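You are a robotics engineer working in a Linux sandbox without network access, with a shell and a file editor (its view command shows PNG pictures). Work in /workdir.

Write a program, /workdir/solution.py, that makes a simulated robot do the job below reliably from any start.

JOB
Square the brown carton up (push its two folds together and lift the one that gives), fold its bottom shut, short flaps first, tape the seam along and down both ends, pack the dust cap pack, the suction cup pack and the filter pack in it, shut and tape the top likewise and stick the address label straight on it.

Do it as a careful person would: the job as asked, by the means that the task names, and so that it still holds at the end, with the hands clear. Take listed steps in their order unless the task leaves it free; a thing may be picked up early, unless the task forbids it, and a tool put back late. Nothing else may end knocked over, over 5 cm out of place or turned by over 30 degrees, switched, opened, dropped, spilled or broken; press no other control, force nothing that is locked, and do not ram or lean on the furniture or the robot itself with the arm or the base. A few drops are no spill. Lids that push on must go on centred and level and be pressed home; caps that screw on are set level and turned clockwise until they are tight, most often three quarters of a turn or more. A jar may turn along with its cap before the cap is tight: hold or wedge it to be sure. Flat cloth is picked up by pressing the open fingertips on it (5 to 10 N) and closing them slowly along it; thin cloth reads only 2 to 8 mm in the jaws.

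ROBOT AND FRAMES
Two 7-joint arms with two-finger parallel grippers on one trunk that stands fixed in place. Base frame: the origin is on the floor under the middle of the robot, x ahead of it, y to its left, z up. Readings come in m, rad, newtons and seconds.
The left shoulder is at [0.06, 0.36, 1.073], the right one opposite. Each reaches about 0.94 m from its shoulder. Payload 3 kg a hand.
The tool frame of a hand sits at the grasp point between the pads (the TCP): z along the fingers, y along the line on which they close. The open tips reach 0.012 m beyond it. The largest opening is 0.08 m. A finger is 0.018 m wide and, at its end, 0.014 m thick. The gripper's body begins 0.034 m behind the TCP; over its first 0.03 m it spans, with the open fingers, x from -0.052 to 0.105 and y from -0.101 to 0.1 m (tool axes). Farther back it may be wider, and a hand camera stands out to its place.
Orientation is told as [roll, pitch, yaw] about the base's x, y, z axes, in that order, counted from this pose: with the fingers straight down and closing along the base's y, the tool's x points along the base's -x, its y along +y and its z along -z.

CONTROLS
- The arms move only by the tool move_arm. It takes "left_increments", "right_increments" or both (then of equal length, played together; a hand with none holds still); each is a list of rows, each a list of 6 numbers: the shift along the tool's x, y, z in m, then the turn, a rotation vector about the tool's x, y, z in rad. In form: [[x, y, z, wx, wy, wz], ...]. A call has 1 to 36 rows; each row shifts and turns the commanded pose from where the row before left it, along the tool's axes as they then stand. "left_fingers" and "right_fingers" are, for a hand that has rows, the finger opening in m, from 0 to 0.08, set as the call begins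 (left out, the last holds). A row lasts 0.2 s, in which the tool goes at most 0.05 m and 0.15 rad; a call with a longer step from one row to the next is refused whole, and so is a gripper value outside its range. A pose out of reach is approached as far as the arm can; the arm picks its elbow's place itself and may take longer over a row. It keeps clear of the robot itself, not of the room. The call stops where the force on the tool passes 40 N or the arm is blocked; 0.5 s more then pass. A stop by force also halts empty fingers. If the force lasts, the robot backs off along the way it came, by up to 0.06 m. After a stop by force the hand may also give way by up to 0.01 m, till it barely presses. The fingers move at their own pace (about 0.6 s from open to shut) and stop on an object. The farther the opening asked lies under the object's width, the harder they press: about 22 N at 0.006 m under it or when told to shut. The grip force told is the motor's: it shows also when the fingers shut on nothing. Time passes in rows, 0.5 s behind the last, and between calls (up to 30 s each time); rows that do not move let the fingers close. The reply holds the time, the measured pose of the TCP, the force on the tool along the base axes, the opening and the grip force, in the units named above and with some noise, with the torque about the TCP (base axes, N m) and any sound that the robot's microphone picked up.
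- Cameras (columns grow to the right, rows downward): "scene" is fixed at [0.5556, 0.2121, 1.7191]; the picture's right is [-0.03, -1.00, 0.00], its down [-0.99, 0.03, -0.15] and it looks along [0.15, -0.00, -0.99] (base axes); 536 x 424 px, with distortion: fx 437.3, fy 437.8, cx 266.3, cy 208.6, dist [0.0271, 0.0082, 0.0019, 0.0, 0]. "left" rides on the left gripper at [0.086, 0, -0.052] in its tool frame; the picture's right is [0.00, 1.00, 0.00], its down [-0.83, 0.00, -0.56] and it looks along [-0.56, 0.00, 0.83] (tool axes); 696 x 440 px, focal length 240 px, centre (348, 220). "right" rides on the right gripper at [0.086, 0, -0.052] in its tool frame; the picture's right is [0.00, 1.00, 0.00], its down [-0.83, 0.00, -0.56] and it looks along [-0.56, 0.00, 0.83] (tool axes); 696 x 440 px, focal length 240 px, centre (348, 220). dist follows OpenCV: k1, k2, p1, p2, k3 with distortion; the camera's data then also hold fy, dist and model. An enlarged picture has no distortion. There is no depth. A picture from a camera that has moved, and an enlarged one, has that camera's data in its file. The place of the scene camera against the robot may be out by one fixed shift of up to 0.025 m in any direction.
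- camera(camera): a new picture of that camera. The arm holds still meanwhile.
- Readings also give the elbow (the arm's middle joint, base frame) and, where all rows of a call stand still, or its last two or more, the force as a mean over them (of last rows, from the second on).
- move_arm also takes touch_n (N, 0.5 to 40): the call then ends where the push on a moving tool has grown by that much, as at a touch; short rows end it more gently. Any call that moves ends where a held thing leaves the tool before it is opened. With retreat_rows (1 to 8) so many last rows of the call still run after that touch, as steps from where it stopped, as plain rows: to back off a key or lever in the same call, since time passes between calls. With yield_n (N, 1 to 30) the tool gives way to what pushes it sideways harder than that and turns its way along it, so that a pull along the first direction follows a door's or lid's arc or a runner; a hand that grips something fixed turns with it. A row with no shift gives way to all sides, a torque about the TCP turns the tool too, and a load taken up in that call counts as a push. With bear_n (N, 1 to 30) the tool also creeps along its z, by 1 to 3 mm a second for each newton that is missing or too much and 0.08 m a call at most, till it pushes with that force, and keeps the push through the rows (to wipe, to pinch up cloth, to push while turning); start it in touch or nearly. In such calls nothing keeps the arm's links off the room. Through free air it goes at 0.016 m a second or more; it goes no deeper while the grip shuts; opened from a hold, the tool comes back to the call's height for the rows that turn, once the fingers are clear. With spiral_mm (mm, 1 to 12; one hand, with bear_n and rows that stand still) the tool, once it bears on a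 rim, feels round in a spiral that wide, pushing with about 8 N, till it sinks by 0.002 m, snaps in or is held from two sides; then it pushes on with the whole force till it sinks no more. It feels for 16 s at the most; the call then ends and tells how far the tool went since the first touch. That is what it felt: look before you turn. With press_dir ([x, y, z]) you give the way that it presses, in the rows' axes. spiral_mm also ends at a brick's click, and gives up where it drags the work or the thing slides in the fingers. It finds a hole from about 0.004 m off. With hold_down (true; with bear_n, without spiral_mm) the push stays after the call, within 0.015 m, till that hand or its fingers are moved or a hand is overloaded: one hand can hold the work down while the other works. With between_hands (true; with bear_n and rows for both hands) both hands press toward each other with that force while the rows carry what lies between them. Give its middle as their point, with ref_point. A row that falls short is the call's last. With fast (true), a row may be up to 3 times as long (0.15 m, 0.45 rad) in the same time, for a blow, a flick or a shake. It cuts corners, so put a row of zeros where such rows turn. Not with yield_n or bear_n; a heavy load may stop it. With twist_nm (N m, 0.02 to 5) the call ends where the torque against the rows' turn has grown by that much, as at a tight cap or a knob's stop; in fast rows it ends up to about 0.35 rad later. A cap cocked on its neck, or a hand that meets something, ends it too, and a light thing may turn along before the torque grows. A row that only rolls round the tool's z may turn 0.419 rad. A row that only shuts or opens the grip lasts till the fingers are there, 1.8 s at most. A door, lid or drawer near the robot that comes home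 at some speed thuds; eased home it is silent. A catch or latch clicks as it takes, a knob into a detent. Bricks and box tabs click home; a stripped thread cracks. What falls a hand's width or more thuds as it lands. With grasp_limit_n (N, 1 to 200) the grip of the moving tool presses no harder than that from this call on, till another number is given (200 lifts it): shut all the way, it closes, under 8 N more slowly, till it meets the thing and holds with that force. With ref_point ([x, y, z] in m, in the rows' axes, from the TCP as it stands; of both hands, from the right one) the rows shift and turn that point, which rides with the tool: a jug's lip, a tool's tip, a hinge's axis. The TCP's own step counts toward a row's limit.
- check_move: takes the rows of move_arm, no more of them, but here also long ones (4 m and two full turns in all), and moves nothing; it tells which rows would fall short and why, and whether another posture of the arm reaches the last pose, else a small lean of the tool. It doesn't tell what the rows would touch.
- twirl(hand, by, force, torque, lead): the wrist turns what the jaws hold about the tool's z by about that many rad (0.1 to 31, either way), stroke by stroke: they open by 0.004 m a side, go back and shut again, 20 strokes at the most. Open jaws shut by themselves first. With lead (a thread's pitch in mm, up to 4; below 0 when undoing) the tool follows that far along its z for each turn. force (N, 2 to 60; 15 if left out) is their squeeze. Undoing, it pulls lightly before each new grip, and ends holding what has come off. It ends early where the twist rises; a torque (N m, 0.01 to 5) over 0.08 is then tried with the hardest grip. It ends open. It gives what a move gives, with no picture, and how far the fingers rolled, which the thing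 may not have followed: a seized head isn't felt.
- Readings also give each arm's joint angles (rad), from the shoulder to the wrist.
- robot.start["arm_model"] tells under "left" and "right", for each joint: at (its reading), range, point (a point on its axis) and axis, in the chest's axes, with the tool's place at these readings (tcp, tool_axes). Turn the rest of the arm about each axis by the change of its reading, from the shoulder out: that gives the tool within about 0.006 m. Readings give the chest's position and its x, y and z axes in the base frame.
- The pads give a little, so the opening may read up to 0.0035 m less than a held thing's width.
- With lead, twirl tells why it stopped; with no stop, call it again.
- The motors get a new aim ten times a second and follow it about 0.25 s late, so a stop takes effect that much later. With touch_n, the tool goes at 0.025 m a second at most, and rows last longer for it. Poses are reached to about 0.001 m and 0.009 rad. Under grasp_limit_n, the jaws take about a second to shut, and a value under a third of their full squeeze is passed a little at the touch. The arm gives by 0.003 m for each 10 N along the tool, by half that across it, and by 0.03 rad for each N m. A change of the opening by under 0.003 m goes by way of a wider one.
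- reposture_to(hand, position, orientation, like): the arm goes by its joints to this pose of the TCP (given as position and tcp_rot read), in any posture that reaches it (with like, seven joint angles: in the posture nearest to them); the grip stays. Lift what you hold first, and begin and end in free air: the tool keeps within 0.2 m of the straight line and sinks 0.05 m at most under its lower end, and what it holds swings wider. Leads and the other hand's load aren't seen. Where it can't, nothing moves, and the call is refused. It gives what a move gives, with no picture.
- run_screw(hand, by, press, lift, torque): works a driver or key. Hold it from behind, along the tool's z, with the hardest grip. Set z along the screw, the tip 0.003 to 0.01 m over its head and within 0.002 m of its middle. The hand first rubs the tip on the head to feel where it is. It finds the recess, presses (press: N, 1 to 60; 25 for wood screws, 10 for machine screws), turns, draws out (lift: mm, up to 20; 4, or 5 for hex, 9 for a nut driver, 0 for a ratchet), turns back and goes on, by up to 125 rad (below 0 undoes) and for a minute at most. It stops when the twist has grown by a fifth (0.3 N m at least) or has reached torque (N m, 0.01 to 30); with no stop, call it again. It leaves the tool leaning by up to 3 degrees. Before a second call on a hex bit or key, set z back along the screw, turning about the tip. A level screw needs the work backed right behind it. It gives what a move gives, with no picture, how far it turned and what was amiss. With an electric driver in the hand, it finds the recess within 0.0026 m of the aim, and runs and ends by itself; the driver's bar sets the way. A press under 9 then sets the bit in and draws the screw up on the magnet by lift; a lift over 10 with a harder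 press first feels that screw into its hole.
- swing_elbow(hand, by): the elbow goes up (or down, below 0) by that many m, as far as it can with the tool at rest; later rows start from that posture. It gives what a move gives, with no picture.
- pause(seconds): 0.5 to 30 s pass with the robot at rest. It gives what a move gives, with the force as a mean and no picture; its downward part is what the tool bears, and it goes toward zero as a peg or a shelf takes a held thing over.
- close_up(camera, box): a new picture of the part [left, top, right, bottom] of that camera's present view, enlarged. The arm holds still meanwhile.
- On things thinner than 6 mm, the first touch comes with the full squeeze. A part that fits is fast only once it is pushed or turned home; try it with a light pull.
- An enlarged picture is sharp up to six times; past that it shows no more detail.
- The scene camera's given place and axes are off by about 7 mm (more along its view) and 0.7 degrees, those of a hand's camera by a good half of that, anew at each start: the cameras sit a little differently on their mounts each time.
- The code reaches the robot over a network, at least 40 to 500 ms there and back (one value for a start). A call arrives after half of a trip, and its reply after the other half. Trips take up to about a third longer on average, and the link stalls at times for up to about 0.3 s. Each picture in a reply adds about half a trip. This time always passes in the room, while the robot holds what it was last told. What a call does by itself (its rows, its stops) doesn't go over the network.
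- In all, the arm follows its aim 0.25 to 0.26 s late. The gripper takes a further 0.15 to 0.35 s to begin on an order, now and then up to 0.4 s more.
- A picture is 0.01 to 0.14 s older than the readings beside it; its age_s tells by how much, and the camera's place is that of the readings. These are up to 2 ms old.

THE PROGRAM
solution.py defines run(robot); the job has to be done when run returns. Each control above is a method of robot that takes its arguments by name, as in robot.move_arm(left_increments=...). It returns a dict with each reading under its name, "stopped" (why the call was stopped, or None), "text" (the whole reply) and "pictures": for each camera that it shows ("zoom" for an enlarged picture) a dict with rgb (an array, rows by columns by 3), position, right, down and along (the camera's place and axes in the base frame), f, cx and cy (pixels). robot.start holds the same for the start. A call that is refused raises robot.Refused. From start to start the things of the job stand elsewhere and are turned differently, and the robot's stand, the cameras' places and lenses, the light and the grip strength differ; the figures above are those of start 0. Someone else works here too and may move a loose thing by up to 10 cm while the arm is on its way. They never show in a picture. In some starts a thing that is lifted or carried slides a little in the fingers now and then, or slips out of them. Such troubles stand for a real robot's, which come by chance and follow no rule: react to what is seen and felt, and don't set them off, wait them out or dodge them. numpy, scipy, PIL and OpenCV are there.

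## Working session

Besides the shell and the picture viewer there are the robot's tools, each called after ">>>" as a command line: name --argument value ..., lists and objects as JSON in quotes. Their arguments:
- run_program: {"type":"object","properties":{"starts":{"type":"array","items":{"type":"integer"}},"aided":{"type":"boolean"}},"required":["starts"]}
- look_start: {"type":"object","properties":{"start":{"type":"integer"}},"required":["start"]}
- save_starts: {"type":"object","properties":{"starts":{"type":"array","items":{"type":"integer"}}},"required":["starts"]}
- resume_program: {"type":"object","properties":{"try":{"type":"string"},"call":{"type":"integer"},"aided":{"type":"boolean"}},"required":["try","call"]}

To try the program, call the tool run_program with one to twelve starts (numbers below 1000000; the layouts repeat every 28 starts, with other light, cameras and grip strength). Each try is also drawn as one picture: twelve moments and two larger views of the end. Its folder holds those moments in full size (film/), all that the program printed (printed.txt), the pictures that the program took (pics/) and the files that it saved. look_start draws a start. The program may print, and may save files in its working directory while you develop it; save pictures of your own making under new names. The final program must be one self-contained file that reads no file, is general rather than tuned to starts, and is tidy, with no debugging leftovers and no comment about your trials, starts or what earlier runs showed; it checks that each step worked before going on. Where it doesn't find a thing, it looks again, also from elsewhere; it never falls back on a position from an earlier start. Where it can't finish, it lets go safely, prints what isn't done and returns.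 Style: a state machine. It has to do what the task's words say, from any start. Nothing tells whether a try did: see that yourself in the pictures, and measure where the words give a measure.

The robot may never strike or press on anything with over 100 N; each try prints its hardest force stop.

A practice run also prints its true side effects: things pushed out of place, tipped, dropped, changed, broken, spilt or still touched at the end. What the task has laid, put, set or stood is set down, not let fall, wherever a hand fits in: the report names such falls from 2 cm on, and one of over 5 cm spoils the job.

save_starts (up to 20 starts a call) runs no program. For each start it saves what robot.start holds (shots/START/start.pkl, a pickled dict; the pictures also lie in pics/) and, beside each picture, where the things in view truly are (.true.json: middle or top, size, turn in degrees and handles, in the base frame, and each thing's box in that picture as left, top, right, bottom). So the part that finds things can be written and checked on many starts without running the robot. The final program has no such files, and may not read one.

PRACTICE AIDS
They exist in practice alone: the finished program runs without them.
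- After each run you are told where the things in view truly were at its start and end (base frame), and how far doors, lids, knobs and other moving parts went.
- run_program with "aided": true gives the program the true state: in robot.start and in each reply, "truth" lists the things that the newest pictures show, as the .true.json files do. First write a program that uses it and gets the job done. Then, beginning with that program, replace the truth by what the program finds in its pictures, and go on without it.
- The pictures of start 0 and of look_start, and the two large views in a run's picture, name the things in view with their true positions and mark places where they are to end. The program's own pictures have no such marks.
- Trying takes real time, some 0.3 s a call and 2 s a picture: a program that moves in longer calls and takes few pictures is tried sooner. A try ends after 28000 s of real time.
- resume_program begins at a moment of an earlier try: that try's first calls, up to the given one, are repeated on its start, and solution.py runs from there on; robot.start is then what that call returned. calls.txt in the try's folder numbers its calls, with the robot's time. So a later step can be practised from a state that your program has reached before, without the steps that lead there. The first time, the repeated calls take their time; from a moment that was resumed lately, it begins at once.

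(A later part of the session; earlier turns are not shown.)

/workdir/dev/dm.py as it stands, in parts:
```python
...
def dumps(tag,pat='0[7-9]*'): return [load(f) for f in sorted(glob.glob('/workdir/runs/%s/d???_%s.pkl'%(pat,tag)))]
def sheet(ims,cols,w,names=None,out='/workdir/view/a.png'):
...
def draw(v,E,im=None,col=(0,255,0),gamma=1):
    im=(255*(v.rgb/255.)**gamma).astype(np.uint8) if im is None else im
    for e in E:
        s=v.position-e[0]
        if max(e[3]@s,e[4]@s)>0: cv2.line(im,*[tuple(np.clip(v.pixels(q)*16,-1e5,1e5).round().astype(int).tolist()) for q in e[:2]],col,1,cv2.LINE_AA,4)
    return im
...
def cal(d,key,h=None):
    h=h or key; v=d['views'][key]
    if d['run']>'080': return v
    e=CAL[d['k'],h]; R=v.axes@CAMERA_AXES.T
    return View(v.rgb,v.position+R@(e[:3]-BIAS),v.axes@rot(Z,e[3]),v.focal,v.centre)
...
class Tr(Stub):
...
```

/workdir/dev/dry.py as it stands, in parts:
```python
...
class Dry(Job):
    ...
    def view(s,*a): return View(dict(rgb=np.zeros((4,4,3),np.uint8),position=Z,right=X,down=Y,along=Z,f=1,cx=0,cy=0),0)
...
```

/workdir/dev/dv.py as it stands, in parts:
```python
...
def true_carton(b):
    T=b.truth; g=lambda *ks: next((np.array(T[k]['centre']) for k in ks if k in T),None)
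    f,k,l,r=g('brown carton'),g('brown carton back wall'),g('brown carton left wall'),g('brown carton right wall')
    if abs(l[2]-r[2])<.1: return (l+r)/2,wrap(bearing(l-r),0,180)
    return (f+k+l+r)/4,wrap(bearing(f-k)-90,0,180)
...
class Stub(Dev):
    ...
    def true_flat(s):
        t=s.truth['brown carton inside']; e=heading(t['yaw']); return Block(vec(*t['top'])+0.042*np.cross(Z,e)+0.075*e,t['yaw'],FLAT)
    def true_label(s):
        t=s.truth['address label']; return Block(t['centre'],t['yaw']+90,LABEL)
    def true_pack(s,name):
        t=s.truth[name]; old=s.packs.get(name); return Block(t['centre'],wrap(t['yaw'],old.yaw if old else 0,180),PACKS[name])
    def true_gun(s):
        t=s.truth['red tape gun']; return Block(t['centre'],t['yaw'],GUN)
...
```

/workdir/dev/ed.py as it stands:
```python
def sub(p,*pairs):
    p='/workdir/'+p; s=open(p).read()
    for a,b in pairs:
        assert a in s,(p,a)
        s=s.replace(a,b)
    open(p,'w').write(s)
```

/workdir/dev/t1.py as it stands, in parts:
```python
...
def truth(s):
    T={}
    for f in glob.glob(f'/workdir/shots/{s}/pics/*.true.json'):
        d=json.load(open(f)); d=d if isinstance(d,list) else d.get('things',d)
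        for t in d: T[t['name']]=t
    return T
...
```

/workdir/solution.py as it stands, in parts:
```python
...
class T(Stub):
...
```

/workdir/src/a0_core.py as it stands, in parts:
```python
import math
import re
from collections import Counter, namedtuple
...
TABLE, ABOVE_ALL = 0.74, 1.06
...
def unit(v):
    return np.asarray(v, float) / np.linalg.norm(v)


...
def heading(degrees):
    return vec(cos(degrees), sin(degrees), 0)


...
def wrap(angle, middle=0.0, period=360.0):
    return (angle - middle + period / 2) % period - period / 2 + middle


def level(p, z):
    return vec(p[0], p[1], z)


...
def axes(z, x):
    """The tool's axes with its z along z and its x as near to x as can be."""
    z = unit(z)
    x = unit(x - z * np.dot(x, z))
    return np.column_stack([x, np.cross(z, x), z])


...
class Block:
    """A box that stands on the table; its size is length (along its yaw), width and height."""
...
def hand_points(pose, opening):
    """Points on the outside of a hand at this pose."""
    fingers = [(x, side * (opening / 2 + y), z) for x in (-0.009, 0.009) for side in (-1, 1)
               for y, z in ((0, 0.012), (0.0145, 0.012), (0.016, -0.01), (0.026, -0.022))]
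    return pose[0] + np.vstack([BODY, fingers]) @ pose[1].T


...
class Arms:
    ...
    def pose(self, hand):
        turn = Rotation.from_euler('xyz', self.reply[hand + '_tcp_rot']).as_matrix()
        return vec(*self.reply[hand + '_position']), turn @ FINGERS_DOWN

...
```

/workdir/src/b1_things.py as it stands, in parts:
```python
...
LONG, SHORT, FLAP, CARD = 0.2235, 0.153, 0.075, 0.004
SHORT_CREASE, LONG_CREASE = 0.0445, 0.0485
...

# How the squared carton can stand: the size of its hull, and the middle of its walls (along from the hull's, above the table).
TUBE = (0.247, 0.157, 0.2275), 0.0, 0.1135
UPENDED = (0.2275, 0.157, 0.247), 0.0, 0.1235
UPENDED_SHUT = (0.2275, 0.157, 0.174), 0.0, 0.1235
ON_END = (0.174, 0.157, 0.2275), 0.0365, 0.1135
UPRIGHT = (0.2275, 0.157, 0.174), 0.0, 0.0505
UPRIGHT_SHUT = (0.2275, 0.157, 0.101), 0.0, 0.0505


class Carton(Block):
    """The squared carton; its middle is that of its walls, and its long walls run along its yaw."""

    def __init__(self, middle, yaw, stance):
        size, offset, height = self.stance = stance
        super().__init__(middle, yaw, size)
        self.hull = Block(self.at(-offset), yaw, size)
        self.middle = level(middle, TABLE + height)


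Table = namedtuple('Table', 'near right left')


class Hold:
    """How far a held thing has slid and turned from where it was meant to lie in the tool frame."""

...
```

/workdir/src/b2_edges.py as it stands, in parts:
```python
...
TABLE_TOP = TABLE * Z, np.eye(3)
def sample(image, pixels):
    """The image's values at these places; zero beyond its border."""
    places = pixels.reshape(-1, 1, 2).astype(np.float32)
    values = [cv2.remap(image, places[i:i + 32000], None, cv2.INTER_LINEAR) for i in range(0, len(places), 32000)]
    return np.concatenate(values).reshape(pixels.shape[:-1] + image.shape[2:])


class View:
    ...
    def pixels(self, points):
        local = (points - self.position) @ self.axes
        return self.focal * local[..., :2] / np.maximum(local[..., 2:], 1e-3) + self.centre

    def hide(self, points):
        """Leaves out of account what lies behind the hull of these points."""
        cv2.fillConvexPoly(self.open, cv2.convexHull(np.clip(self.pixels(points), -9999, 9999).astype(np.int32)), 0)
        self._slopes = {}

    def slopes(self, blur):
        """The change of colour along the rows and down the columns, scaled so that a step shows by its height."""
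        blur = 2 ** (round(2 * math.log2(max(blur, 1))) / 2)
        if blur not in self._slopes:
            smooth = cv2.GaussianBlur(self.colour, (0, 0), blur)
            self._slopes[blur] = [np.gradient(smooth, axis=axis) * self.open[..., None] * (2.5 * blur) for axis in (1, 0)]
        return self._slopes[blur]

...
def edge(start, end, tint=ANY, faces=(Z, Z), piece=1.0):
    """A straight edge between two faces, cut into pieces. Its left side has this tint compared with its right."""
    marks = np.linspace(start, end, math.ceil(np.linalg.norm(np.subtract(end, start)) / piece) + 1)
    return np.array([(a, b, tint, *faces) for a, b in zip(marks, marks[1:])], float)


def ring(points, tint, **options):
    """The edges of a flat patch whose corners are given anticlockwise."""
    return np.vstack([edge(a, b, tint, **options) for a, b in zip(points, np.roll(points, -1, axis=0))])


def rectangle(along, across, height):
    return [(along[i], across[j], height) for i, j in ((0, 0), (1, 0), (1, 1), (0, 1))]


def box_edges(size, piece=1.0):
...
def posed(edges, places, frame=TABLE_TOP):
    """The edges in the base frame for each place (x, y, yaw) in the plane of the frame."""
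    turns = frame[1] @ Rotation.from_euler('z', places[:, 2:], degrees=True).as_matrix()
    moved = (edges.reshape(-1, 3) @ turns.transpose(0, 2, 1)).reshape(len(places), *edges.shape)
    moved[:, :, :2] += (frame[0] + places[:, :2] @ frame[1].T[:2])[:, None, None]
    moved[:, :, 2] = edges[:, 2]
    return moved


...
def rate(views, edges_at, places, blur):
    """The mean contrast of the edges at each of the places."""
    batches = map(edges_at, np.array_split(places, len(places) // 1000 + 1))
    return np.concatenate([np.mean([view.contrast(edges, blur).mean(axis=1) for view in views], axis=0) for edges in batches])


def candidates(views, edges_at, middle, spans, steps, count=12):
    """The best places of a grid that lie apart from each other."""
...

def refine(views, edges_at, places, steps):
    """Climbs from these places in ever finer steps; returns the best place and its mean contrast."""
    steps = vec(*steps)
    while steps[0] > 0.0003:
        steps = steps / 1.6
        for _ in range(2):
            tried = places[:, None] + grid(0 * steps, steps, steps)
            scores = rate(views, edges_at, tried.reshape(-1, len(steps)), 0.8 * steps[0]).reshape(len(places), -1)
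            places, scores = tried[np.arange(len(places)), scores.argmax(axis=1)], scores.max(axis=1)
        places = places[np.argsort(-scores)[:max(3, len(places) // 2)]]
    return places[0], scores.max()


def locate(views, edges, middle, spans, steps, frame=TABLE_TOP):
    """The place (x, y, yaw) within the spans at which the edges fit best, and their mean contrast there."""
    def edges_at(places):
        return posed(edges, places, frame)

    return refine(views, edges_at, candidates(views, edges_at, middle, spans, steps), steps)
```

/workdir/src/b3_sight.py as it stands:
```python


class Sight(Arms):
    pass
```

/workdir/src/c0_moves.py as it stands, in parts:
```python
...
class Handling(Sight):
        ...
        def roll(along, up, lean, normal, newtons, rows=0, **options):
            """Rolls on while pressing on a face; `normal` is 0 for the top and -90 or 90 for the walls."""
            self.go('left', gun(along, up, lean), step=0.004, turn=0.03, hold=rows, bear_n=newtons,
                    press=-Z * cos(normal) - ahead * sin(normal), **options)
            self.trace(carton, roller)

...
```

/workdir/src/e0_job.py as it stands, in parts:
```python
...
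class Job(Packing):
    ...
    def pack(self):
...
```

View /workdir/view/a.png

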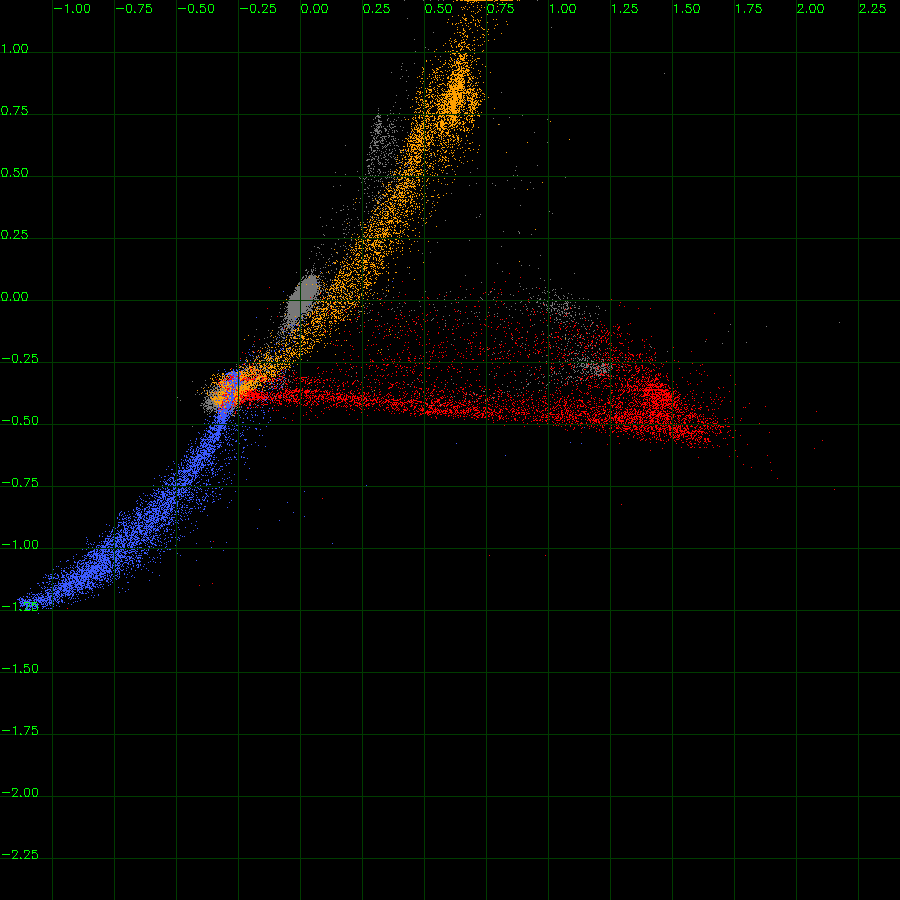

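```bash
cd /workdir; cat > src/b3_find.py <<'E'


# ---------------------------------------------------------------- finding things in pictures

def groove(start, end, width):
    aside = np.cross(Z, unit(np.subtract(end, start))) * width / 2
    return np.vstack([edge(start - aside, end - aside, DARKER, piece=0.12), edge(start + aside, end + aside, LIGHTER, piece=0.12)])


def circle(x, y, height, radius):
    return [vec(x, y, height) + radius * heading(angle) for angle in range(0, 360, 60)]


def disc(x, y, height, radius, tint):
    """Short tangents all round a disc."""
    return np.vstack([edge(*[vec(x, y, height) + radius * heading(angle + aside) for aside in (-12, 12)], tint)
                      for angle in range(0, 360, 45)])


PAD_LINES = (((0.009, 0.0404, 0.0095), (0.009, 0.0496, 0.0095), (0.009, 0.0496, -0.0054)),
             ((0.009, 0.0489, -0.0054), (-0.009, 0.0489, -0.0054), (-0.009, 0.0404, -0.0054), (-0.009, 0.0404, 0.0006)))
PAD_EDGES = np.vstack([edge(vec(*a) * (1, side, 1), vec(*b) * (1, side, 1), side * LIGHTER, (-Z, -Z))
                       for side in (-1, 1) for line in PAD_LINES for a, b in zip(line, line[1:])])
SLIT_EDGES = np.vstack([groove(vec(-0.0355, side * 0.047, 0.009), vec(-0.0355, side * 0.122, 0.009), 0.0055) for side in (-1, 1)])
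FLAT_EDGES = np.vstack([SLIT_EDGES, SLIT_EDGES, ring(rectangle((-0.184, 0.184), (-0.123, 0.123), 0.009), ANY, piece=0.13)]
                       + [groove(vec(a, side * crease, 0.009), vec(b, side * crease, 0.009), 0.006) for side in (-1, 1)
                          for a, b, crease in ((-0.18, -0.04, SHORT_CREASE), (-0.03, 0.18, LONG_CREASE))])
HANDLE = rectangle((-0.1525, -0.0215), (-0.0295, -0.0085), 0.037)
GUN_EDGES = np.vstack([ring(HANDLE, REDDER, piece=0.045), disc(0.0345, 0.009, 0.057, 0.037, (REDDER - YELLOWER) / 2)])
LABEL_EDGES = ring(rectangle((-0.0575, 0.0575), (-0.0385, 0.0385), LABEL[2]), LIGHTER / 4)
TABLE_EDGES = np.vstack([edge(0.9 * Y, 0 * Y, YELLOWER, piece=0.1), edge(0 * X, 0.4 * X, YELLOWER, piece=0.1)])


def mount_error(view, pose):
    """How the camera sits off its stated place, told by the open fingers' pads: shift in the tool frame, and roll."""
    def edges_at(errors):
        turns = Rotation.from_rotvec(-np.radians(errors[:, 3:]) * CAMERA_AXES[:, 2]).as_matrix()
        edges = np.repeat(PAD_EDGES[None], len(errors), axis=0)
        ends = (PAD_EDGES[:, :2] - CAMERA - errors[:, None, None, :3]) @ turns.transpose(0, 2, 1)[:, None] + CAMERA
        edges[:, :, :2], edges[:, :, 3:] = pose[0] + ends @ pose[1].T, -pose[1][:, 2]
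        return edges

    steps = (0.0015, 0.0015, 0.0015, 1)
    error, contrast = refine([view], edges_at, candidates([view], edges_at, np.zeros(4), (0.014, 0.011, 0.015, 0), steps, 6), steps)
    return error if contrast > 0.45 else None


def flat_in(views, guess, spans):
    steps = (0.006, 0.006, 3)
    places = candidates(views, lambda places: posed(SLIT_EDGES, places), (*guess.middle[:2], guess.yaw), spans, steps, 40)
    place, contrast = refine(views, lambda places: posed(FLAT_EDGES, places), places, steps)
    return Block(place, place[2], FLAT), contrast


def gun_in(views, guess, spans):
    place, contrast = locate(views, GUN_EDGES, (*guess.middle[:2], guess.yaw), spans, (0.01, 0.01, 6))
    return Block(place, place[2], GUN), contrast


def label_in(views, guess, spans):
    place, contrast = locate(views, LABEL_EDGES, (*guess.middle[:2], guess.yaw), spans, (0.009, 0.009, 8))
    return Block(place, place[2], LABEL), contrast


def carton_in(views, guess, spans):
    edges = box_edges(guess.size, 0.12)
    edges[:, :2] -= guess.stance[1] * X
    place, contrast = locate(views, edges, (*guess.middle[:2], guess.yaw), spans, (0.01, 0.01, 5))
    return Carton(place, place[2], guess.stance), contrast


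def likeness(name, colour):
    """How far each colour, told against the table's, is that of this pack: 0 to 1."""
    red, yellow = colour[..., 1], colour[..., 2]
    margin = {'dust cap pack': np.minimum(red - 1.5 * yellow - 0.35, red + 0.1),
              'suction cup pack': np.minimum(red - 0.15, yellow - 0.1),
              'filter pack': -red - yellow - 0.85}[name]
    return np.clip(margin / 0.3, 0, 1)


def pack_in(views, name, area, shapes):
    """The pack, lying in one of these shapes, where its colour is densest in the area (low x, y, high x, y)."""
    points = np.stack(np.meshgrid(*[np.arange(area[i], area[i + 2], 0.005) for i in (0, 1)], [TABLE + 0.025]), axis=-1)[:, :, 0]
    votes = np.mean([sample(likeness(name, view.colour) * view.open, view.pixels(points)) for view in views], axis=0)
    votes = cv2.GaussianBlur(votes, (0, 0), 4, borderType=cv2.BORDER_CONSTANT)
    x, y, _ = points.reshape(-1, 3)[votes.argmax()]
    fits = [(*locate(views, box_edges(shape), (x, y, 0), (0.024, 0.024, 90), (0.004, 0.004, 6)), shape) for shape in shapes]
    place, contrast, shape = max(fits, key=lambda fit: fit[1])
    return Block(place, place[2], shape), contrast, votes.max()
E
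git mv -k src/b3_sight.py src/b4_sight.py 2>/dev/null || mv src/b3_sight.py src/b4_sight.py
cat >> dev/dm.py <<'E'
def prep(d,key,h=None,wood=vec(0,.26,.4)):
    h=h or key; v=cal(d,key,h); v.colour=v.colour-wood.astype(np.float32); p,R=d['poses'][h]; g=d['gaps'][h]
    for s in (-1,1): v.hide(p+np.array([(x,s*(g/2+y),z) for x in (-.013,.013) for y,z in ((-.002,.014),(.017,.014),(-.002,-.008),(.04,-.034),(.01,-.034))])@R.T)
    return v
def err(b,t,period=360): return np.r_[(b.middle-t.middle)[:2]*1000,wrap(b.yaw-t.yaw,0,period)]
E
cd /tmp; cat > t3.py <<'E'
import sys; sys.path.insert(0,'/workdir/dev')
from dm import *
for d in dumps('survey','077*'):
    L,R=prep(d,'left'),prep(d,'right'); T=Tr(d); t0=time.time()
    tb,ts=locate([L,R],TABLE_EDGES,(.55,-.18,0),(.12,.12,0),(.01,.01,1))
    f,fs=flat_in([L,R],Block((.7,.3),-90,FLAT),(.16,.24,60)); t1=time.time()
    g,gs=gun_in([L],Block((.75,.68),0,GUN),(.17,.22,54))
    l,ls=label_in([R],Block((.8,.02),0,LABEL),(.15,.22,48)); t2=time.time()
    print(d['name'],tb.round(3),round(ts,2),'flat',err(f,T.true_flat()).round(1),round(fs,2),'gun',err(g,T.true_gun()).round(1),round(gs,2),'label',err(l,T.true_label()).round(1),round(ls,2),round(t1-t0,1),round(t2-t1,1))
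    o=[]
    for n in PACKS:
        p,c,vo=pack_in([R,L],n,(tb[0],tb[1],.92,.4),[PACKS[n]]); o+=[err(p,T.true_pack(n),180).round(1),round(c,2),round(float(vo),2)]
    print('   ',*o,round(time.time()-t2,1))
E
python3 t3.py
```

```text
077s0/005 [ 0.53  -0.201  0.05 ] 0.3 flat [-3.   6.1  0.6] 0.17 gun [-0.1  0.  -0.6] 0.6 label [-1.5  3.  -0.2] 0.4 4.1 1.1
    [-0.8  1.   1.6] 0.49 0.55 [-0.9  3.5 -2. ] 0.39 0.44 [-0.8  1.4  1.7] 0.34 0.38 0.9
077s10/005 [ 0.531 -0.204  0.078] 0.22 flat [-0.  -0.2 -0. ] 0.31 gun [-1.3  0.5 -0.5] 0.58 label [ 2.2 -1.4  0. ] 0.49 5.0 1.5
    [ 0.7 -0.8 -0.2] 0.54 0.57 [ 1.4 -1.   1.1] 0.52 0.63 [ 0.8 -1.5 -1.3] 0.36 0.27 1.1
077s18/006 [ 0.53  -0.202  0.157] 0.31 flat [-1.   6.5  0.5] 0.21 gun [-1.   0.7 -1.1] 0.58 label [-0.2  1.6 -0.4] 0.45 4.9 1.5
    [-0.3 -0.1  1.7] 0.38 0.44 [-0.5 -0.   0.4] 0.5 0.54 [-0.1  0.8  1.4] 0.52 0.56 1.2
077s23/006 [ 0.528 -0.207 -0.32 ] 0.27 flat [ 0.6 -2.1  0.2] 0.26 gun [ 2.6 -2.  -1.5] 0.55 label [-3.1 -2.4 -0.4] 0.43 5.1 1.6
    [-2.2 -2.3 -1.1] 0.46 0.58 [-0.5 -6.  -4.5] 0.37 0.21 [ 0.7 -4.7  0.6] 0.51 0.55 1.1
077s3/005 [ 0.528 -0.202 -0.185] 0.28 flat [-1.1  4.1  0.4] 0.21 gun [ 0.3 -3.1 -1.3] 0.59 label [-1.5  0.2  0.2] 0.46 4.9 1.4
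    [-2.4 -0.8  2.6] 0.43 0.53 [-3.8 -4.2 -1.2] 0.42 0.48 [28.7 59.1 53.4] 0.29 0.43 1.1Traceback (most recent call last):
  File "/tmp/t3.py", line 9, in <module>
    print(d['name'],tb.round(3),round(ts,2),'flat',err(f,T.true_flat()).round(1),round(fs,2),'gun',err(g,T.true_gun()).round(1),round(gs,2),'label',err(l,T.true_label()).round(1),round(ls,2),round(t1-t0,1),round(t2-t1,1))
                                                                                                         ~~~~~~~~~~^^
  File "/workdir/dev/dv.py", line 78, in true_gun
    t=s.truth['red tape gun']; return Block(t['centre'],t['yaw'],GUN)
      ~~~~~~~^^^^^^^^^^^^^^^^
KeyError: 'red tape gun'
```

```bash
cd /workdir; python3 - <<'E'
import sys; sys.path.insert(0,'dev')
from ed import sub
sub('src/b3_find.py',("""    fits = [(*locate(views,""","""    views = [view.near(likeness(name, view.colour) > 0.5, 0.012 * view.focal / np.linalg.norm(view.position - (x, y, TABLE)))
             for view in views]
    fits = [(*locate(views,"""))
sub('src/b2_edges.py',("""    def slopes(self""","""    def near(self, mask, pixels):
        \"\"\"The same view, of which only the surroundings of the mask count.\"\"\"
        view = copy.copy(self)
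        view.open, view._slopes = self.open * (cv2.distanceTransform(np.uint8(~mask), cv2.DIST_L2, 3) <= pixels), {}
        return view

    def slopes(self"""))
sub('src/a0_core.py',("import math\n","import copy\nimport math\n"))
sub('dev/dv.py',("t=s.truth['red tape gun']; return","t=s.truth.get('red tape gun',dict(centre=(0,0),yaw=0)); return"),("t=s.truth[name]; old=","t=s.truth.get(name,dict(centre=(0,0),yaw=0)); old="))
E
cd /tmp; python3 t3.py; cat > t4.py <<'E'
import sys; sys.path.insert(0,'/workdir/dev')
from dm import *
def show(tag,rows):
    A=np.array([r[1] for r in rows]); print(tag,len(A),'mean',A.mean(0).round(2),'sd',A.std(0).round(2),'min',A.min(0).round(2),'max',A.max(0).round(2)); 
    for n,a in rows:
        if np.abs(a[:2]).max()>3.5 or abs(a[2])>2: print('   ',n,a.round(2))
rng=np.random.default_rng(0)
def jit(b,d,a): return b.middle+rng.uniform(-d,d,3),b.yaw+rng.uniform(-a,a)
R=[];t0=time.time()
for d in dumps('flat','077*'):
    t=Tr(d).true_flat(); f,c=flat_in([prep(d,'left')],Block(*jit(t,.08,20),FLAT),(.11,.11,30)); R.append((d['name'],np.r_[err(f,t),c]))
show('flat',R); print((time.time()-t0)/len(R)); R=[];t0=time.time()
for d in dumps('pack','07[57]*'):
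    h=list(d['views'])[0]; t=Tr(d).true_pack(d['what']); m=t.middle; p,c,vo=pack_in([prep(d,h)],d['what'],(m[0]-.13,m[1]-.13,m[0]+.13,m[1]+.13),[t.size]); e=err(p,t,180); e[:2]=(d['poses'][h][1].T@np.r_[e[:2],0])[:2]; R.append((d['name'],np.r_[e,c,vo]))
show('pack(tool)',R); print((time.time()-t0)/len(R)); R=[];t0=time.time()
for d in dumps('gun','07[579]*'):
    t=Tr(d).true_gun(); f,c=gun_in([prep(d,'left')],Block(*jit(t,.08,20),GUN),(.12,.12,36)); R.append((d['name'],np.r_[err(f,t),c]))
show('gun',R); print((time.time()-t0)/len(R)); R=[];t0=time.time()
for d in dumps('label'):
    t=Tr(d).true_label(); f,c=label_in([prep(d,'right')],Block(*jit(t,.08,20),LABEL),(.12,.12,36)); R.append((d['name'],np.r_[err(f,t),c]))
show('label',R); print((time.time()-t0)/len(R)); R=[];t0=time.time()
for d in dumps('carton','07[57]*'):
    t=Carton(*true_carton(Tr(d)),d['guess'].stance); f,c=carton_in([prep(d,h) for h in d['views']],Carton(*jit(t,.06,15),t.stance),(.11,.11,30)); R.append((d['name']+str(t.size[[0,2]]),np.r_[err(f,t),c]))
show('carton',R); print((time.time()-t0)/len(R))
E
python3 t4.py
```

```text
077s0/005 [ 0.53  -0.201  0.05 ] 0.3 flat [-3.   6.1  0.6] 0.17 gun [-0.1  0.  -0.6] 0.6 label [-1.5  3.  -0.2] 0.4 4.8 1.4
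    [-0.8  1.   1.6] 0.49 0.55 [-1.   3.2 -2.1] 0.36 0.44 [-1.   1.4  1.9] 0.34 0.38 1.5
077s10/005 [ 0.531 -0.204  0.078] 0.22 flat [-0.  -0.2 -0. ] 0.31 gun [-1.3  0.5 -0.5] 0.58 label [ 2.2 -1.4  0. ] 0.49 3.8 1.1
    [ 0.7 -0.8 -0.2] 0.54 0.57 [ 1.6 -0.9  1.4] 0.51 0.63 [ 0.7 -1.4 -0.8] 0.36 0.27 1.1
077s18/006 [ 0.53  -0.202  0.157] 0.31 flat [-1.   6.5  0.5] 0.21 gun [-1.   0.7 -1.1] 0.58 label [-0.2  1.6 -0.4] 0.45 4.2 1.4
    [-0.3 -0.1  1.7] 0.38 0.44 [-0.5 -0.   0.4] 0.5 0.54 [-0.1  0.4  1.3] 0.52 0.56 1.4
077s23/006 [ 0.528 -0.207 -0.32 ] 0.27 flat [ 0.6 -2.1  0.2] 0.26 gun [ 2.6 -2.  -1.5] 0.55 label [-3.1 -2.4 -0.4] 0.43 4.4 1.4
    [-2.2 -2.3 -1.1] 0.46 0.58 [-0.4 -3.8  0.8] 0.27 0.21 [-0.3 -4.9  1.9] 0.5 0.55 1.6
077s3/005 [ 0.528 -0.202 -0.185] 0.28 flat [-1.1  4.1  0.4] 0.21 gun [ 0.3 -3.1 -1.3] 0.59 label [-1.5  0.2  0.2] 0.46 4.9 1.4
    [-2.4 -1.   2.6] 0.42 0.53 [-3.6 -4.4 -1.3] 0.42 0.48 [ 0.1 -2.8 10.3] 0.3 0.43 1.4
077s5/006 [ 0.579 -0.155 -0.115] 0.35 flat [ 0.1 -1.8 -0.6] 0.3 gun [809.6 708.3 -11.2] 0.56 label [-0.1 -2.6 -0.6] 0.55 4.4 1.4
    [-0.1 -2.  -0.6] 0.55 0.57 [ 0.4 -2.3  1.1] 0.45 0.61 [ 1.  -4.4 -2.8] 0.52 0.53 1.3
077s6/005 [ 0.523 -0.201 -0.273] 0.22 flat [-2.4  1.   0.3] 0.2 gun [-4.3 -1.9 -2.4] 0.59 label [ 0.4  2.2 -0.2] 0.5 4.9 1.8
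    [-3.5  0.   3.7] 0.52 0.68 [-6.3 -1.5 -2.8] 0.44 0.55 [-4.9 -0.8  2.7] 0.5 0.49 1.7
077s8/006 [ 0.582 -0.153  0.439] 0.29 flat [-0.8  1.9  0.4] 0.3 gun [-4.3  3.2 -0.7] 0.51 label [-2.1  0.9  1.1] 0.46 6.0 1.7
    [1.2 0.5 1.9] 0.47 0.61 [ 1.1  1.8 -0.3] 0.48 0.41 [ 2.9  5.5 -0.6] 0.44 0.49 1.9
flat 20 mean [-0.24 -0.39 -0.13  0.29] sd [1.26 0.85 0.35 0.01] min [-2.66 -2.52 -0.86  0.26] max [2.39 0.68 0.29 0.32]
0.8594050765037536
pack(tool) 25 mean [ 0.46  0.2  -0.05  0.4   0.37] sd [0.77 0.59 0.55 0.03 0.05] min [-0.92 -1.   -1.96  0.35  0.27] max [2.41 1.05 0.84 0.46 0.45]
0.4060395812988281
gun 11 mean [-0.36  0.42 -0.41  0.65] sd [0.82 0.55 0.31 0.02] min [-1.96 -0.61 -1.1   0.61] max [1.41 1.34 0.11 0.68]
0.5601558251814409
label 1 mean [-0.75 -1.93 -0.14  0.43] sd [0. 0. 0. 0.] min [-0.75 -1.93 -0.14  0.43] max [-0.75 -1.93 -0.14  0.43]
0.6887946128845215Traceback (most recent call last):
  File "/tmp/t4.py", line 23, in <module>
    t=Carton(*true_carton(Tr(d)),d['guess'].stance); f,c=carton_in([prep(d,h) for h in d['views']],Carton(*jit(t,.06,15),t.stance),(.11,.11,30)); R.append((d['name']+str(t.size[[0,2]]),np.r_[err(f,t),c]))
              ~~~~~~~~~~~^^^^^^^
  File "/workdir/dev/dv.py", line 9, in true_carton
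    if abs(l[2]-r[2])<.1: return (l+r)/2,wrap(bearing(l-r),0,180)
                ~^^^
TypeError: 'NoneType' object is not subscriptable
```

```bash
cd /tmp; cat > t5.py <<'E'
exec(open('t4.py').read().split('R=[];t0')[0])
R=[];t0=time.time()
for d in dumps('carton','07[57]*'):
    try: t=Carton(*true_carton(Tr(d)),d['guess'].stance)
    except TypeError: continue
    V=[prep(d,h) for h in d['views']]; f,c=carton_in(V,Carton(*jit(t,.06,15),t.stance),(.11,.11,30)); e=err(f,t); e[:2]=(np.r_[e[:2],0]@t.axes)[:2]
    print(d['name'],t.size[[0,2]],len(V),e.round(1),round(c,2),Tr(d).truth.get('brown carton left wall',{}).get('now'))
print((time.time()-t0))
E
python3 t5.py
```

```text
075s0/107 [0.247 0.228] 2 [-3.1  4.1  0.7] 0.15 86.3
075s0/119 [0.228 0.247] 2 [-4.8  2.  -0.3] 0.19 89.5
075s0/131 [0.228 0.247] 2 [-5.7  1.   0.2] 0.19 89.9
075s0/155 [0.228 0.174] 1 [ 4.2 -3.5 -3.1] 0.19 88.5
075s0/201 [0.228 0.174] 2 [-0.2  2.3 -1. ] 0.16 87.4
075s0/213 [0.228 0.174] 2 [-2.8  2.7  0.4] 0.15 87.4
075s0/223 [0.174 0.228] 2 [-2.  -0.6 -1.3] 0.15 87.4
075s0/235 [0.228 0.174] 2 [-5.5  1.   0.1] 0.21 88.6
075s0/247 [0.228 0.174] 2 [-5.3  0.4  0.2] 0.2 87.8
075s0/258 [0.228 0.174] 2 [-1.1  5.3 -3.2] 0.13 87.8
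075s0/312 [0.228 0.174] 2 [-0.4  5.3 -1.8] 0.12 87.8
075s0/337 [0.228 0.101] 1 [ 0.9  5.1 -2.4] 0.17 87.7
075s0/380 [0.228 0.101] 2 [ 0.9  1.9 -1.2] 0.15 87.4
077s10/067 [0.247 0.228] 2 [2.5 3.9 0.3] 0.18 90.7
077s10/079 [0.228 0.247] 2 [ 2.4 -0.6  0.2] 0.16 89.7
077s10/091 [0.228 0.247] 2 [1.5 2.  4. ] 0.17 90.2
077s10/115 [0.228 0.174] 1 [ 2.1 -4.4  3.1] 0.17 87.4
077s18/090 [0.247 0.228] 2 [-23.2   0.1   0.2] 0.15 87.0
077s18/105 [0.228 0.247] 2 [-1.2  1.4  0.2] 0.19 89.1
077s18/117 [0.228 0.247] 2 [-6.5  1.7  1.3] 0.17 89.0
077s18/141 [0.228 0.174] 1 [ 3.1 -2.3 -2.8] 0.2 88.5
077s23/068 [0.247 0.228] 2 [-1.2 17.9 -0.3] 0.13 86.5
077s23/082 [0.228 0.247] 2 [-3.  -2.5 -1.1] 0.18 90.3
077s23/094 [0.228 0.247] 2 [-2.3 -5.2 -0.1] 0.17 90.2
077s23/118 [0.228 0.174] 1 [ 2.6 -4.9 -2.9] 0.2 88.9
077s3/089 [0.247 0.228] 2 [ 2.3  8.1 -0.2] 0.15 86.7
077s3/101 [0.228 0.247] 2 [-4.7 -0.1 -0.3] 0.21 89.3
077s3/113 [0.228 0.247] 2 [-4.7 -0.6  0. ] 0.2 89.2
077s3/137 [0.228 0.174] 1 [ 2.1 -3.5 -3.1] 0.19 87.5
077s6/088 [0.247 0.228] 2 [-1.   8.7  1. ] 0.19 90.5
077s6/100 [0.228 0.247] 2 [2.8 1.8 0.3] 0.21 90.1
077s6/112 [0.228 0.247] 2 [2.2 2.  0.4] 0.21 90.3
077s6/136 [0.228 0.174] 1 [ 1.9 -2.9 -3.5] 0.21 89.6
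50.90793514251709
```

```bash
cd /tmp; cat > t6.py <<'E'
import sys; sys.path.insert(0,'/workdir/dev')
from dm import *
ims=[];n=[]
for d in dumps('carton','07[57]*'):
    if d['name'] not in ('075s0/131','077s18/090','077s10/091','077s6/136','075s0/258'): continue
    t=Carton(*true_carton(Tr(d)),d['guess'].stance)
    E=box_edges(t.size); E[:,:2]-=t.stance[1]*X
    for h in d['views']:
        v=prep(d,h); ims.append(draw(v,posed(E,vec(*t.middle[:2],t.yaw)[None])[0],gamma=.7)); n.append(d['name'])
sheet(ims,3,620,n)
E
python3 t6.py
```

```text
(no output)
```

View /workdir/view/a.png

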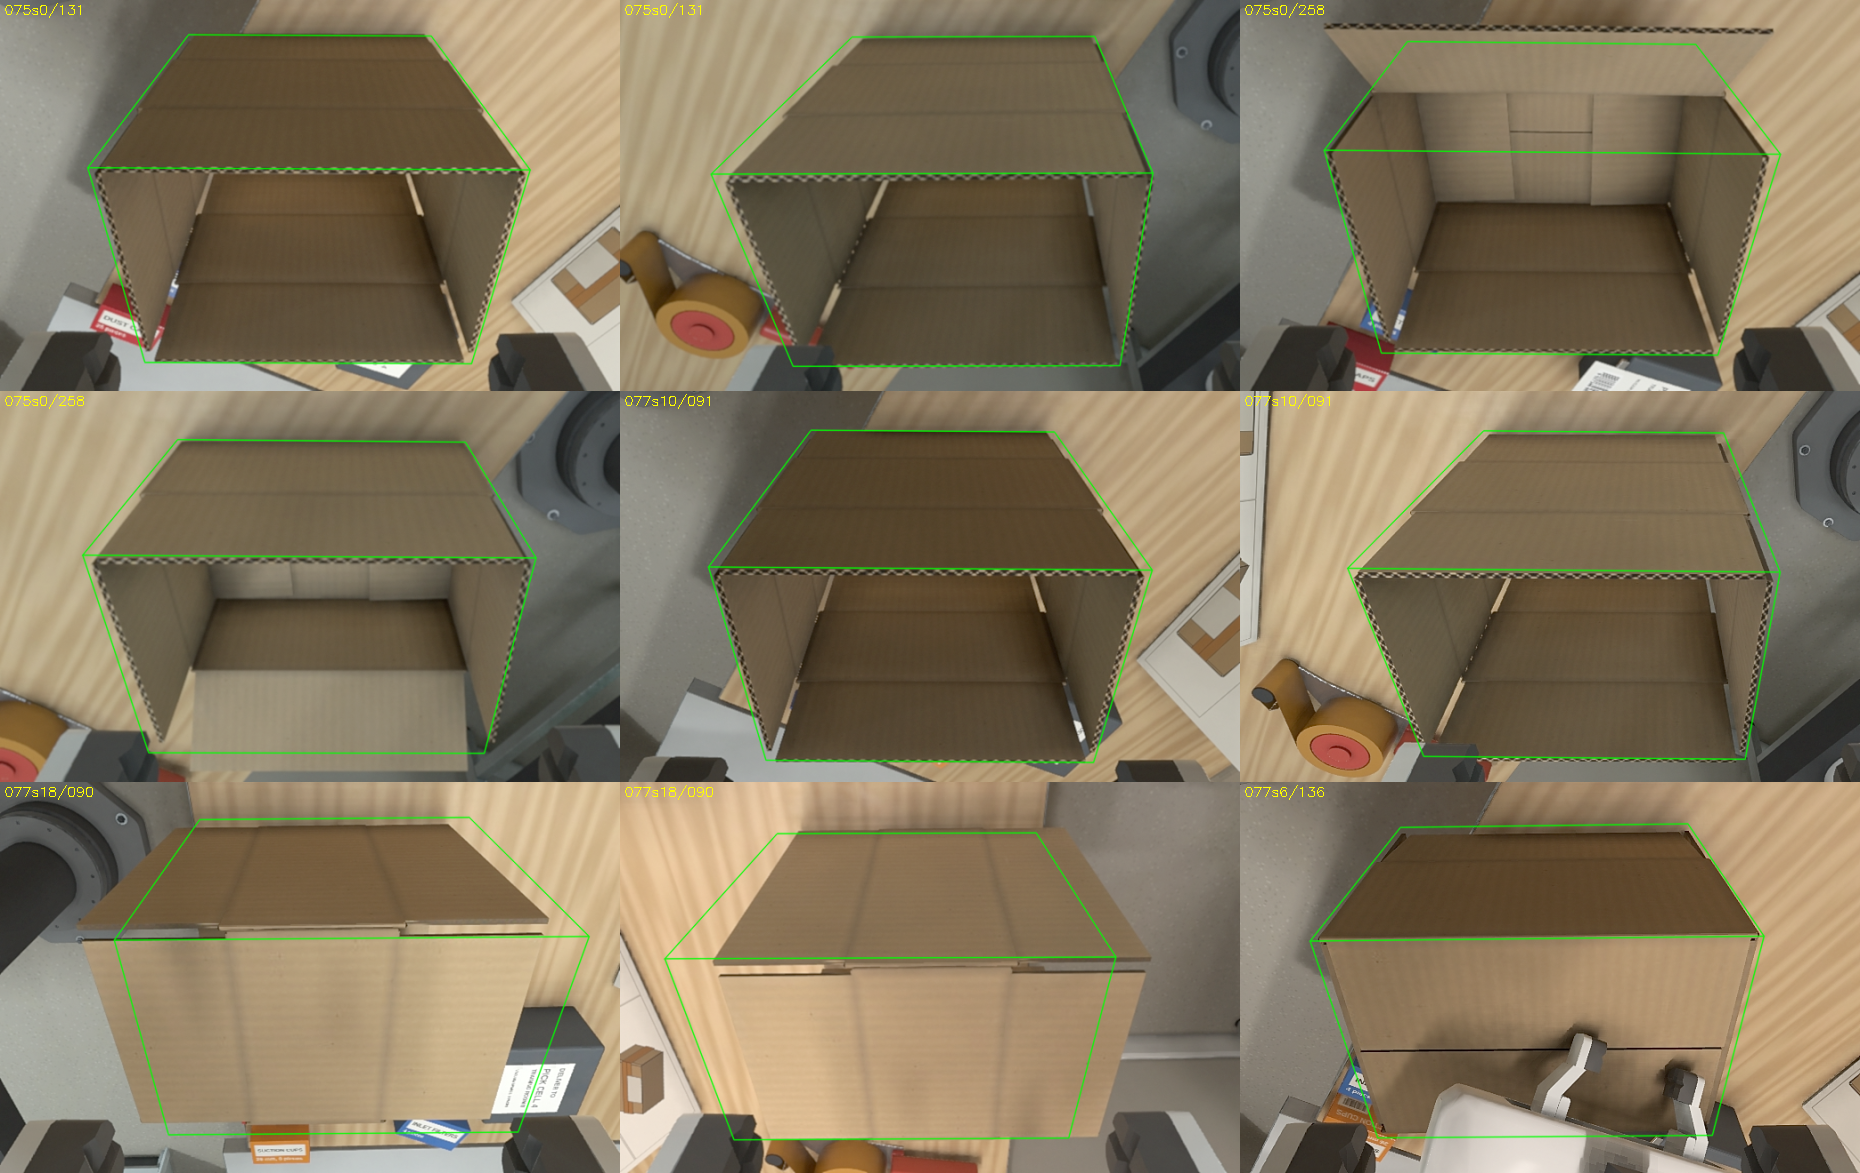

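```bash
cd /workdir; python3 - <<'E'
import sys; sys.path.insert(0,'dev')
from ed import sub
sub('src/b2_edges.py',
("def refine(views, edges_at, places, steps):","def refine(views, edges_at, places, steps, least_blur=0.0):"),
("            scores = rate(views, edges_at, tried.reshape(-1, len(steps)), 0.8 * steps[0]).reshape(len(places), -1)",
 "            blur = max(least_blur, 0.8 * steps[0])\n            scores = rate(views, edges_at, tried.reshape(-1, len(steps)), blur).reshape(len(places), -1)"),
("def locate(views, edges, middle, spans, steps, frame=TABLE_TOP):","def locate(views, edges, middle, spans, steps, least_blur=0.0, frame=TABLE_TOP):"),
("spans, steps), steps)","spans, steps), steps, least_blur)"))
s=open('src/b1_things.py').read()
a=s.index('# How the squared'); b=s.index('Table = named')
s=s[:a]+'''# How the squared carton can stand: the size of its hull, and the middle of its walls (along from the hull's, above the table).
Stance = namedtuple('Stance', 'size offset height top')
TUBE = Stance((0.247, 0.157, 0.2275), 0.0, 0.1135, 'wall')
UPENDED = Stance((0.2275, 0.157, 0.247), 0.0, 0.1235, 'open')
UPENDED_SHUT = Stance((0.2275, 0.157, 0.174), 0.0, 0.1235, 'shut')
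ON_END = Stance((0.174, 0.157, 0.2275), 0.0365, 0.1135, 'wall')
UPRIGHT = Stance((0.2275, 0.157, 0.174), 0.0, 0.0505, 'open')
UPRIGHT_WIDE = Stance((0.2275, 0.157, 0.174), 0.0, 0.0505, 'left flap out')
UPRIGHT_SHUT = Stance((0.2275, 0.157, 0.101), 0.0, 0.0505, 'shut')


class Carton(Block):
    """The squared carton; its middle is that of its walls, and its long walls run along its yaw.

    Its skew is how many degrees its corners are off square."""

    def __init__(self, middle, yaw, stance, skew=0.0):
        super().__init__(middle, yaw, stance.size)
        self.stance, self.skew = stance, skew
        self.hull = Block(self.at(-stance.offset), yaw, stance.size)
        self.middle = level(middle, TABLE + stance.height)


'''+s[b:]
open('src/b1_things.py','w').write(s)
s=open('src/b3_find.py').read()
a=s.index('def carton_in'); b=s.index('def likeness')
s=s[:a]+'''def carton_edges(stance):
    lying = stance.top == 'wall'
    edges = box_edges(stance.size - (vec(0.004, 0.001, 0) if lying else vec(0.007, 0.001, 0)), 0.12)
    edges[:, :2] -= stance.offset * X
    crease = stance.height + LONG_CREASE
    if stance.top == 'shut':
        edges = np.vstack([edges] + 2 * [groove(vec(-0.105, 0, stance.size[2]), vec(0.105, 0, stance.size[2]), 0.003)])
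    if stance.top == 'left flap out':
        edges = np.vstack([edges[edges[:, :2, 1].min(axis=1) < 0.07],
                           edge(vec(-0.105, SHORT / 2, crease), vec(0.105, SHORT / 2, crease), piece=0.12)])
    return edges


def carton_in(views, guess, spans):
    edges, height = carton_edges(guess.stance), guess.stance.height

    def edges_at(places):
        slant = np.outer(Z, Y) if guess.stance.top == 'wall' else np.outer(Y, X)
        skewed = np.repeat(edges[None], len(places), axis=0)
        skewed[:, :, :2] += (edges[:, :2] - height * Z) @ slant * np.radians(places[:, 3, None, None, None])
        return posed(skewed, places)

    places = candidates(views, edges_at, (*guess.middle[:2], guess.yaw, 0), (*spans, 0), (0.01, 0.01, 5, 1), 8)
    place, contrast = refine(views, edges_at, places, (0.01, 0.01, 5, 3), 0.0018)
    return Carton(place, place[2], guess.stance, place[3]), contrast


'''+s[b:]
open('src/b3_find.py','w').write(s)
sub('src/b2_edges.py',("""places[:, 2:], degrees""","""places[:, 2:3], degrees"""),
("""    moved = (edges.reshape(-1, 3) @ turns.transpose(0, 2, 1)).reshape(len(places), *edges.shape)
""","""    moved = (edges.reshape(-1, 5 * edges.shape[-3], 3) @ turns.transpose(0, 2, 1)).reshape(len(places), -1, 5, 3)
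"""),("moved[:, :, 2] = edges[:, 2]","moved[:, :, 2] = edges[..., 2, :]"))
sub('dev/dm.py',("    return v\ndef err","""    o=[x for x in HANDS if x!=h][0]; P=hand_points(d['poses'][o],d['gaps'][o])
    for part in (P[:len(BODY)],P[len(BODY):]):
        part=part[(part-v.position)@v.axes[:,2]>.03]
        if len(part)>2: v.hide(part)
    return v
def stance(d):
    g=d['guess'].stance
    if isinstance(g,Stance): return g
    n=int(d['name'][-3:]); L=[s for s in (TUBE,UPENDED,UPENDED_SHUT,ON_END,UPRIGHT,UPRIGHT_SHUT) if s[:3]==g]
    return UPRIGHT_WIDE if L[0] is UPRIGHT and n>250 else L[0]
def err"""))
E
cd /tmp; cat > t5.py <<'E'
exec(open('t4.py').read().split('R=[];t0')[0])
R=[];t0=time.time()
for d in dumps('carton','07[57]*'):
    try: t=Carton(*true_carton(Tr(d)),stance(d))
    except TypeError: continue
    V=[prep(d,h) for h in d['views']]; f,c=carton_in(V,Carton(*jit(t,.06,15),t.stance),(.11,.11,30)); e=err(f,t); e[:2]=(np.r_[e[:2],0]@t.axes)[:2]
    print(d['name'],t.stance.top,t.size[2],len(V),e.round(1),round(c,2),round(f.skew,1),Tr(d).truth.get('brown carton left wall',{}).get('now'))
print((time.time()-t0))
E
python3 t5.py
```

```text
075s0/107 wall 0.2275 2 [0.2 3.8 0.1] 0.25 4.7 86.3
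075s0/119 open 0.247 2 [-1.2  1.6  0.5] 0.33 1.5 89.5
075s0/131 open 0.247 2 [-2.1  0.5  0.7] 0.33 1.7 89.9
075s0/155 shut 0.174 1 [0.4 1.8 0.1] 0.34 1.6 88.5
075s0/201 shut 0.174 2 [-3.8  0.9  0.4] 0.22 2.7 87.4
075s0/213 shut 0.174 2 [-1.7  1.3 -0. ] 0.26 3.1 87.4
075s0/223 wall 0.2275 2 [-0.8  2.8 -0.2] 0.29 -1.6 87.4
075s0/235 open 0.174 2 [-1.5  0.6  0.7] 0.35 -0.2 88.6
075s0/247 open 0.174 2 [-2.1 -0.1  0.2] 0.32 -0.5 87.8
075s0/258 left flap out 0.174 2 [-1.7  0.5  0.4] 0.32 -0.6 87.8
075s0/312 left flap out 0.174 2 [-1.4  1.5  0.4] 0.33 -0.6 87.8
075s0/337 shut 0.101 1 [ 0.2  6.2 -1.2] 0.38 -2.3 87.7
075s0/380 shut 0.101 2 [-1.9  1.  -0.3] 0.19 -1.2 87.4
077s10/067 wall 0.2275 2 [1.  4.4 1.3] 0.26 -1.2 90.7
077s10/079 open 0.247 2 [-0.5  0.8  0.1] 0.31 -0.4 89.7
077s10/091 open 0.247 2 [-1.   0.5  0.3] 0.32 -0.4 90.2
077s10/115 shut 0.174 1 [-0.5  0.4  0.2] 0.36 2.5 87.4
077s18/090 wall 0.2275 2 [-19.7   1.9  -0.5] 0.28 3.6 87.0
077s18/105 open 0.247 2 [-0.9  1.   0.7] 0.33 1.7 89.1
077s18/117 open 0.247 2 [-2.1  0.9  0.7] 0.33 2.2 89.0
077s18/141 shut 0.174 1 [-0.1  1.7  0.3] 0.37 1.6 88.5
077s23/068 wall 0.2275 2 [-4.1 18.2 -0. ] 0.26 4.9 86.5
077s23/082 open 0.247 2 [ 0.2 -1.9 -1.4] 0.33 0.0 90.3
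077s23/094 open 0.247 2 [-2.1 -2.2  0.1] 0.32 0.1 90.2
077s23/118 shut 0.174 1 [-0.2 -1.  -0.1] 0.37 1.2 88.9
077s3/089 wall 0.2275 2 [-0.9  7.1 -0.4] 0.28 4.5 86.7
077s3/101 open 0.247 2 [-2.   0.  -0.3] 0.34 0.2 89.3
077s3/113 open 0.247 2 [-1.8 -1.1  0.7] 0.33 0.5 89.2
077s3/137 shut 0.174 1 [-2.3  0.9 -0.1] 0.37 3.0 87.5
077s6/088 wall 0.2275 2 [ 0.1  9.3 -0.5] 0.26 -0.4 90.5
077s6/100 open 0.247 2 [-0.5  1.7  0.9] 0.33 0.5 90.1
077s6/112 open 0.247 2 [-1.4  1.2  0.5] 0.34 0.5 90.3
077s6/136 shut 0.174 1 [0.3 2.2 0.1] 0.4 0.4 89.6
62.373759031295776
```

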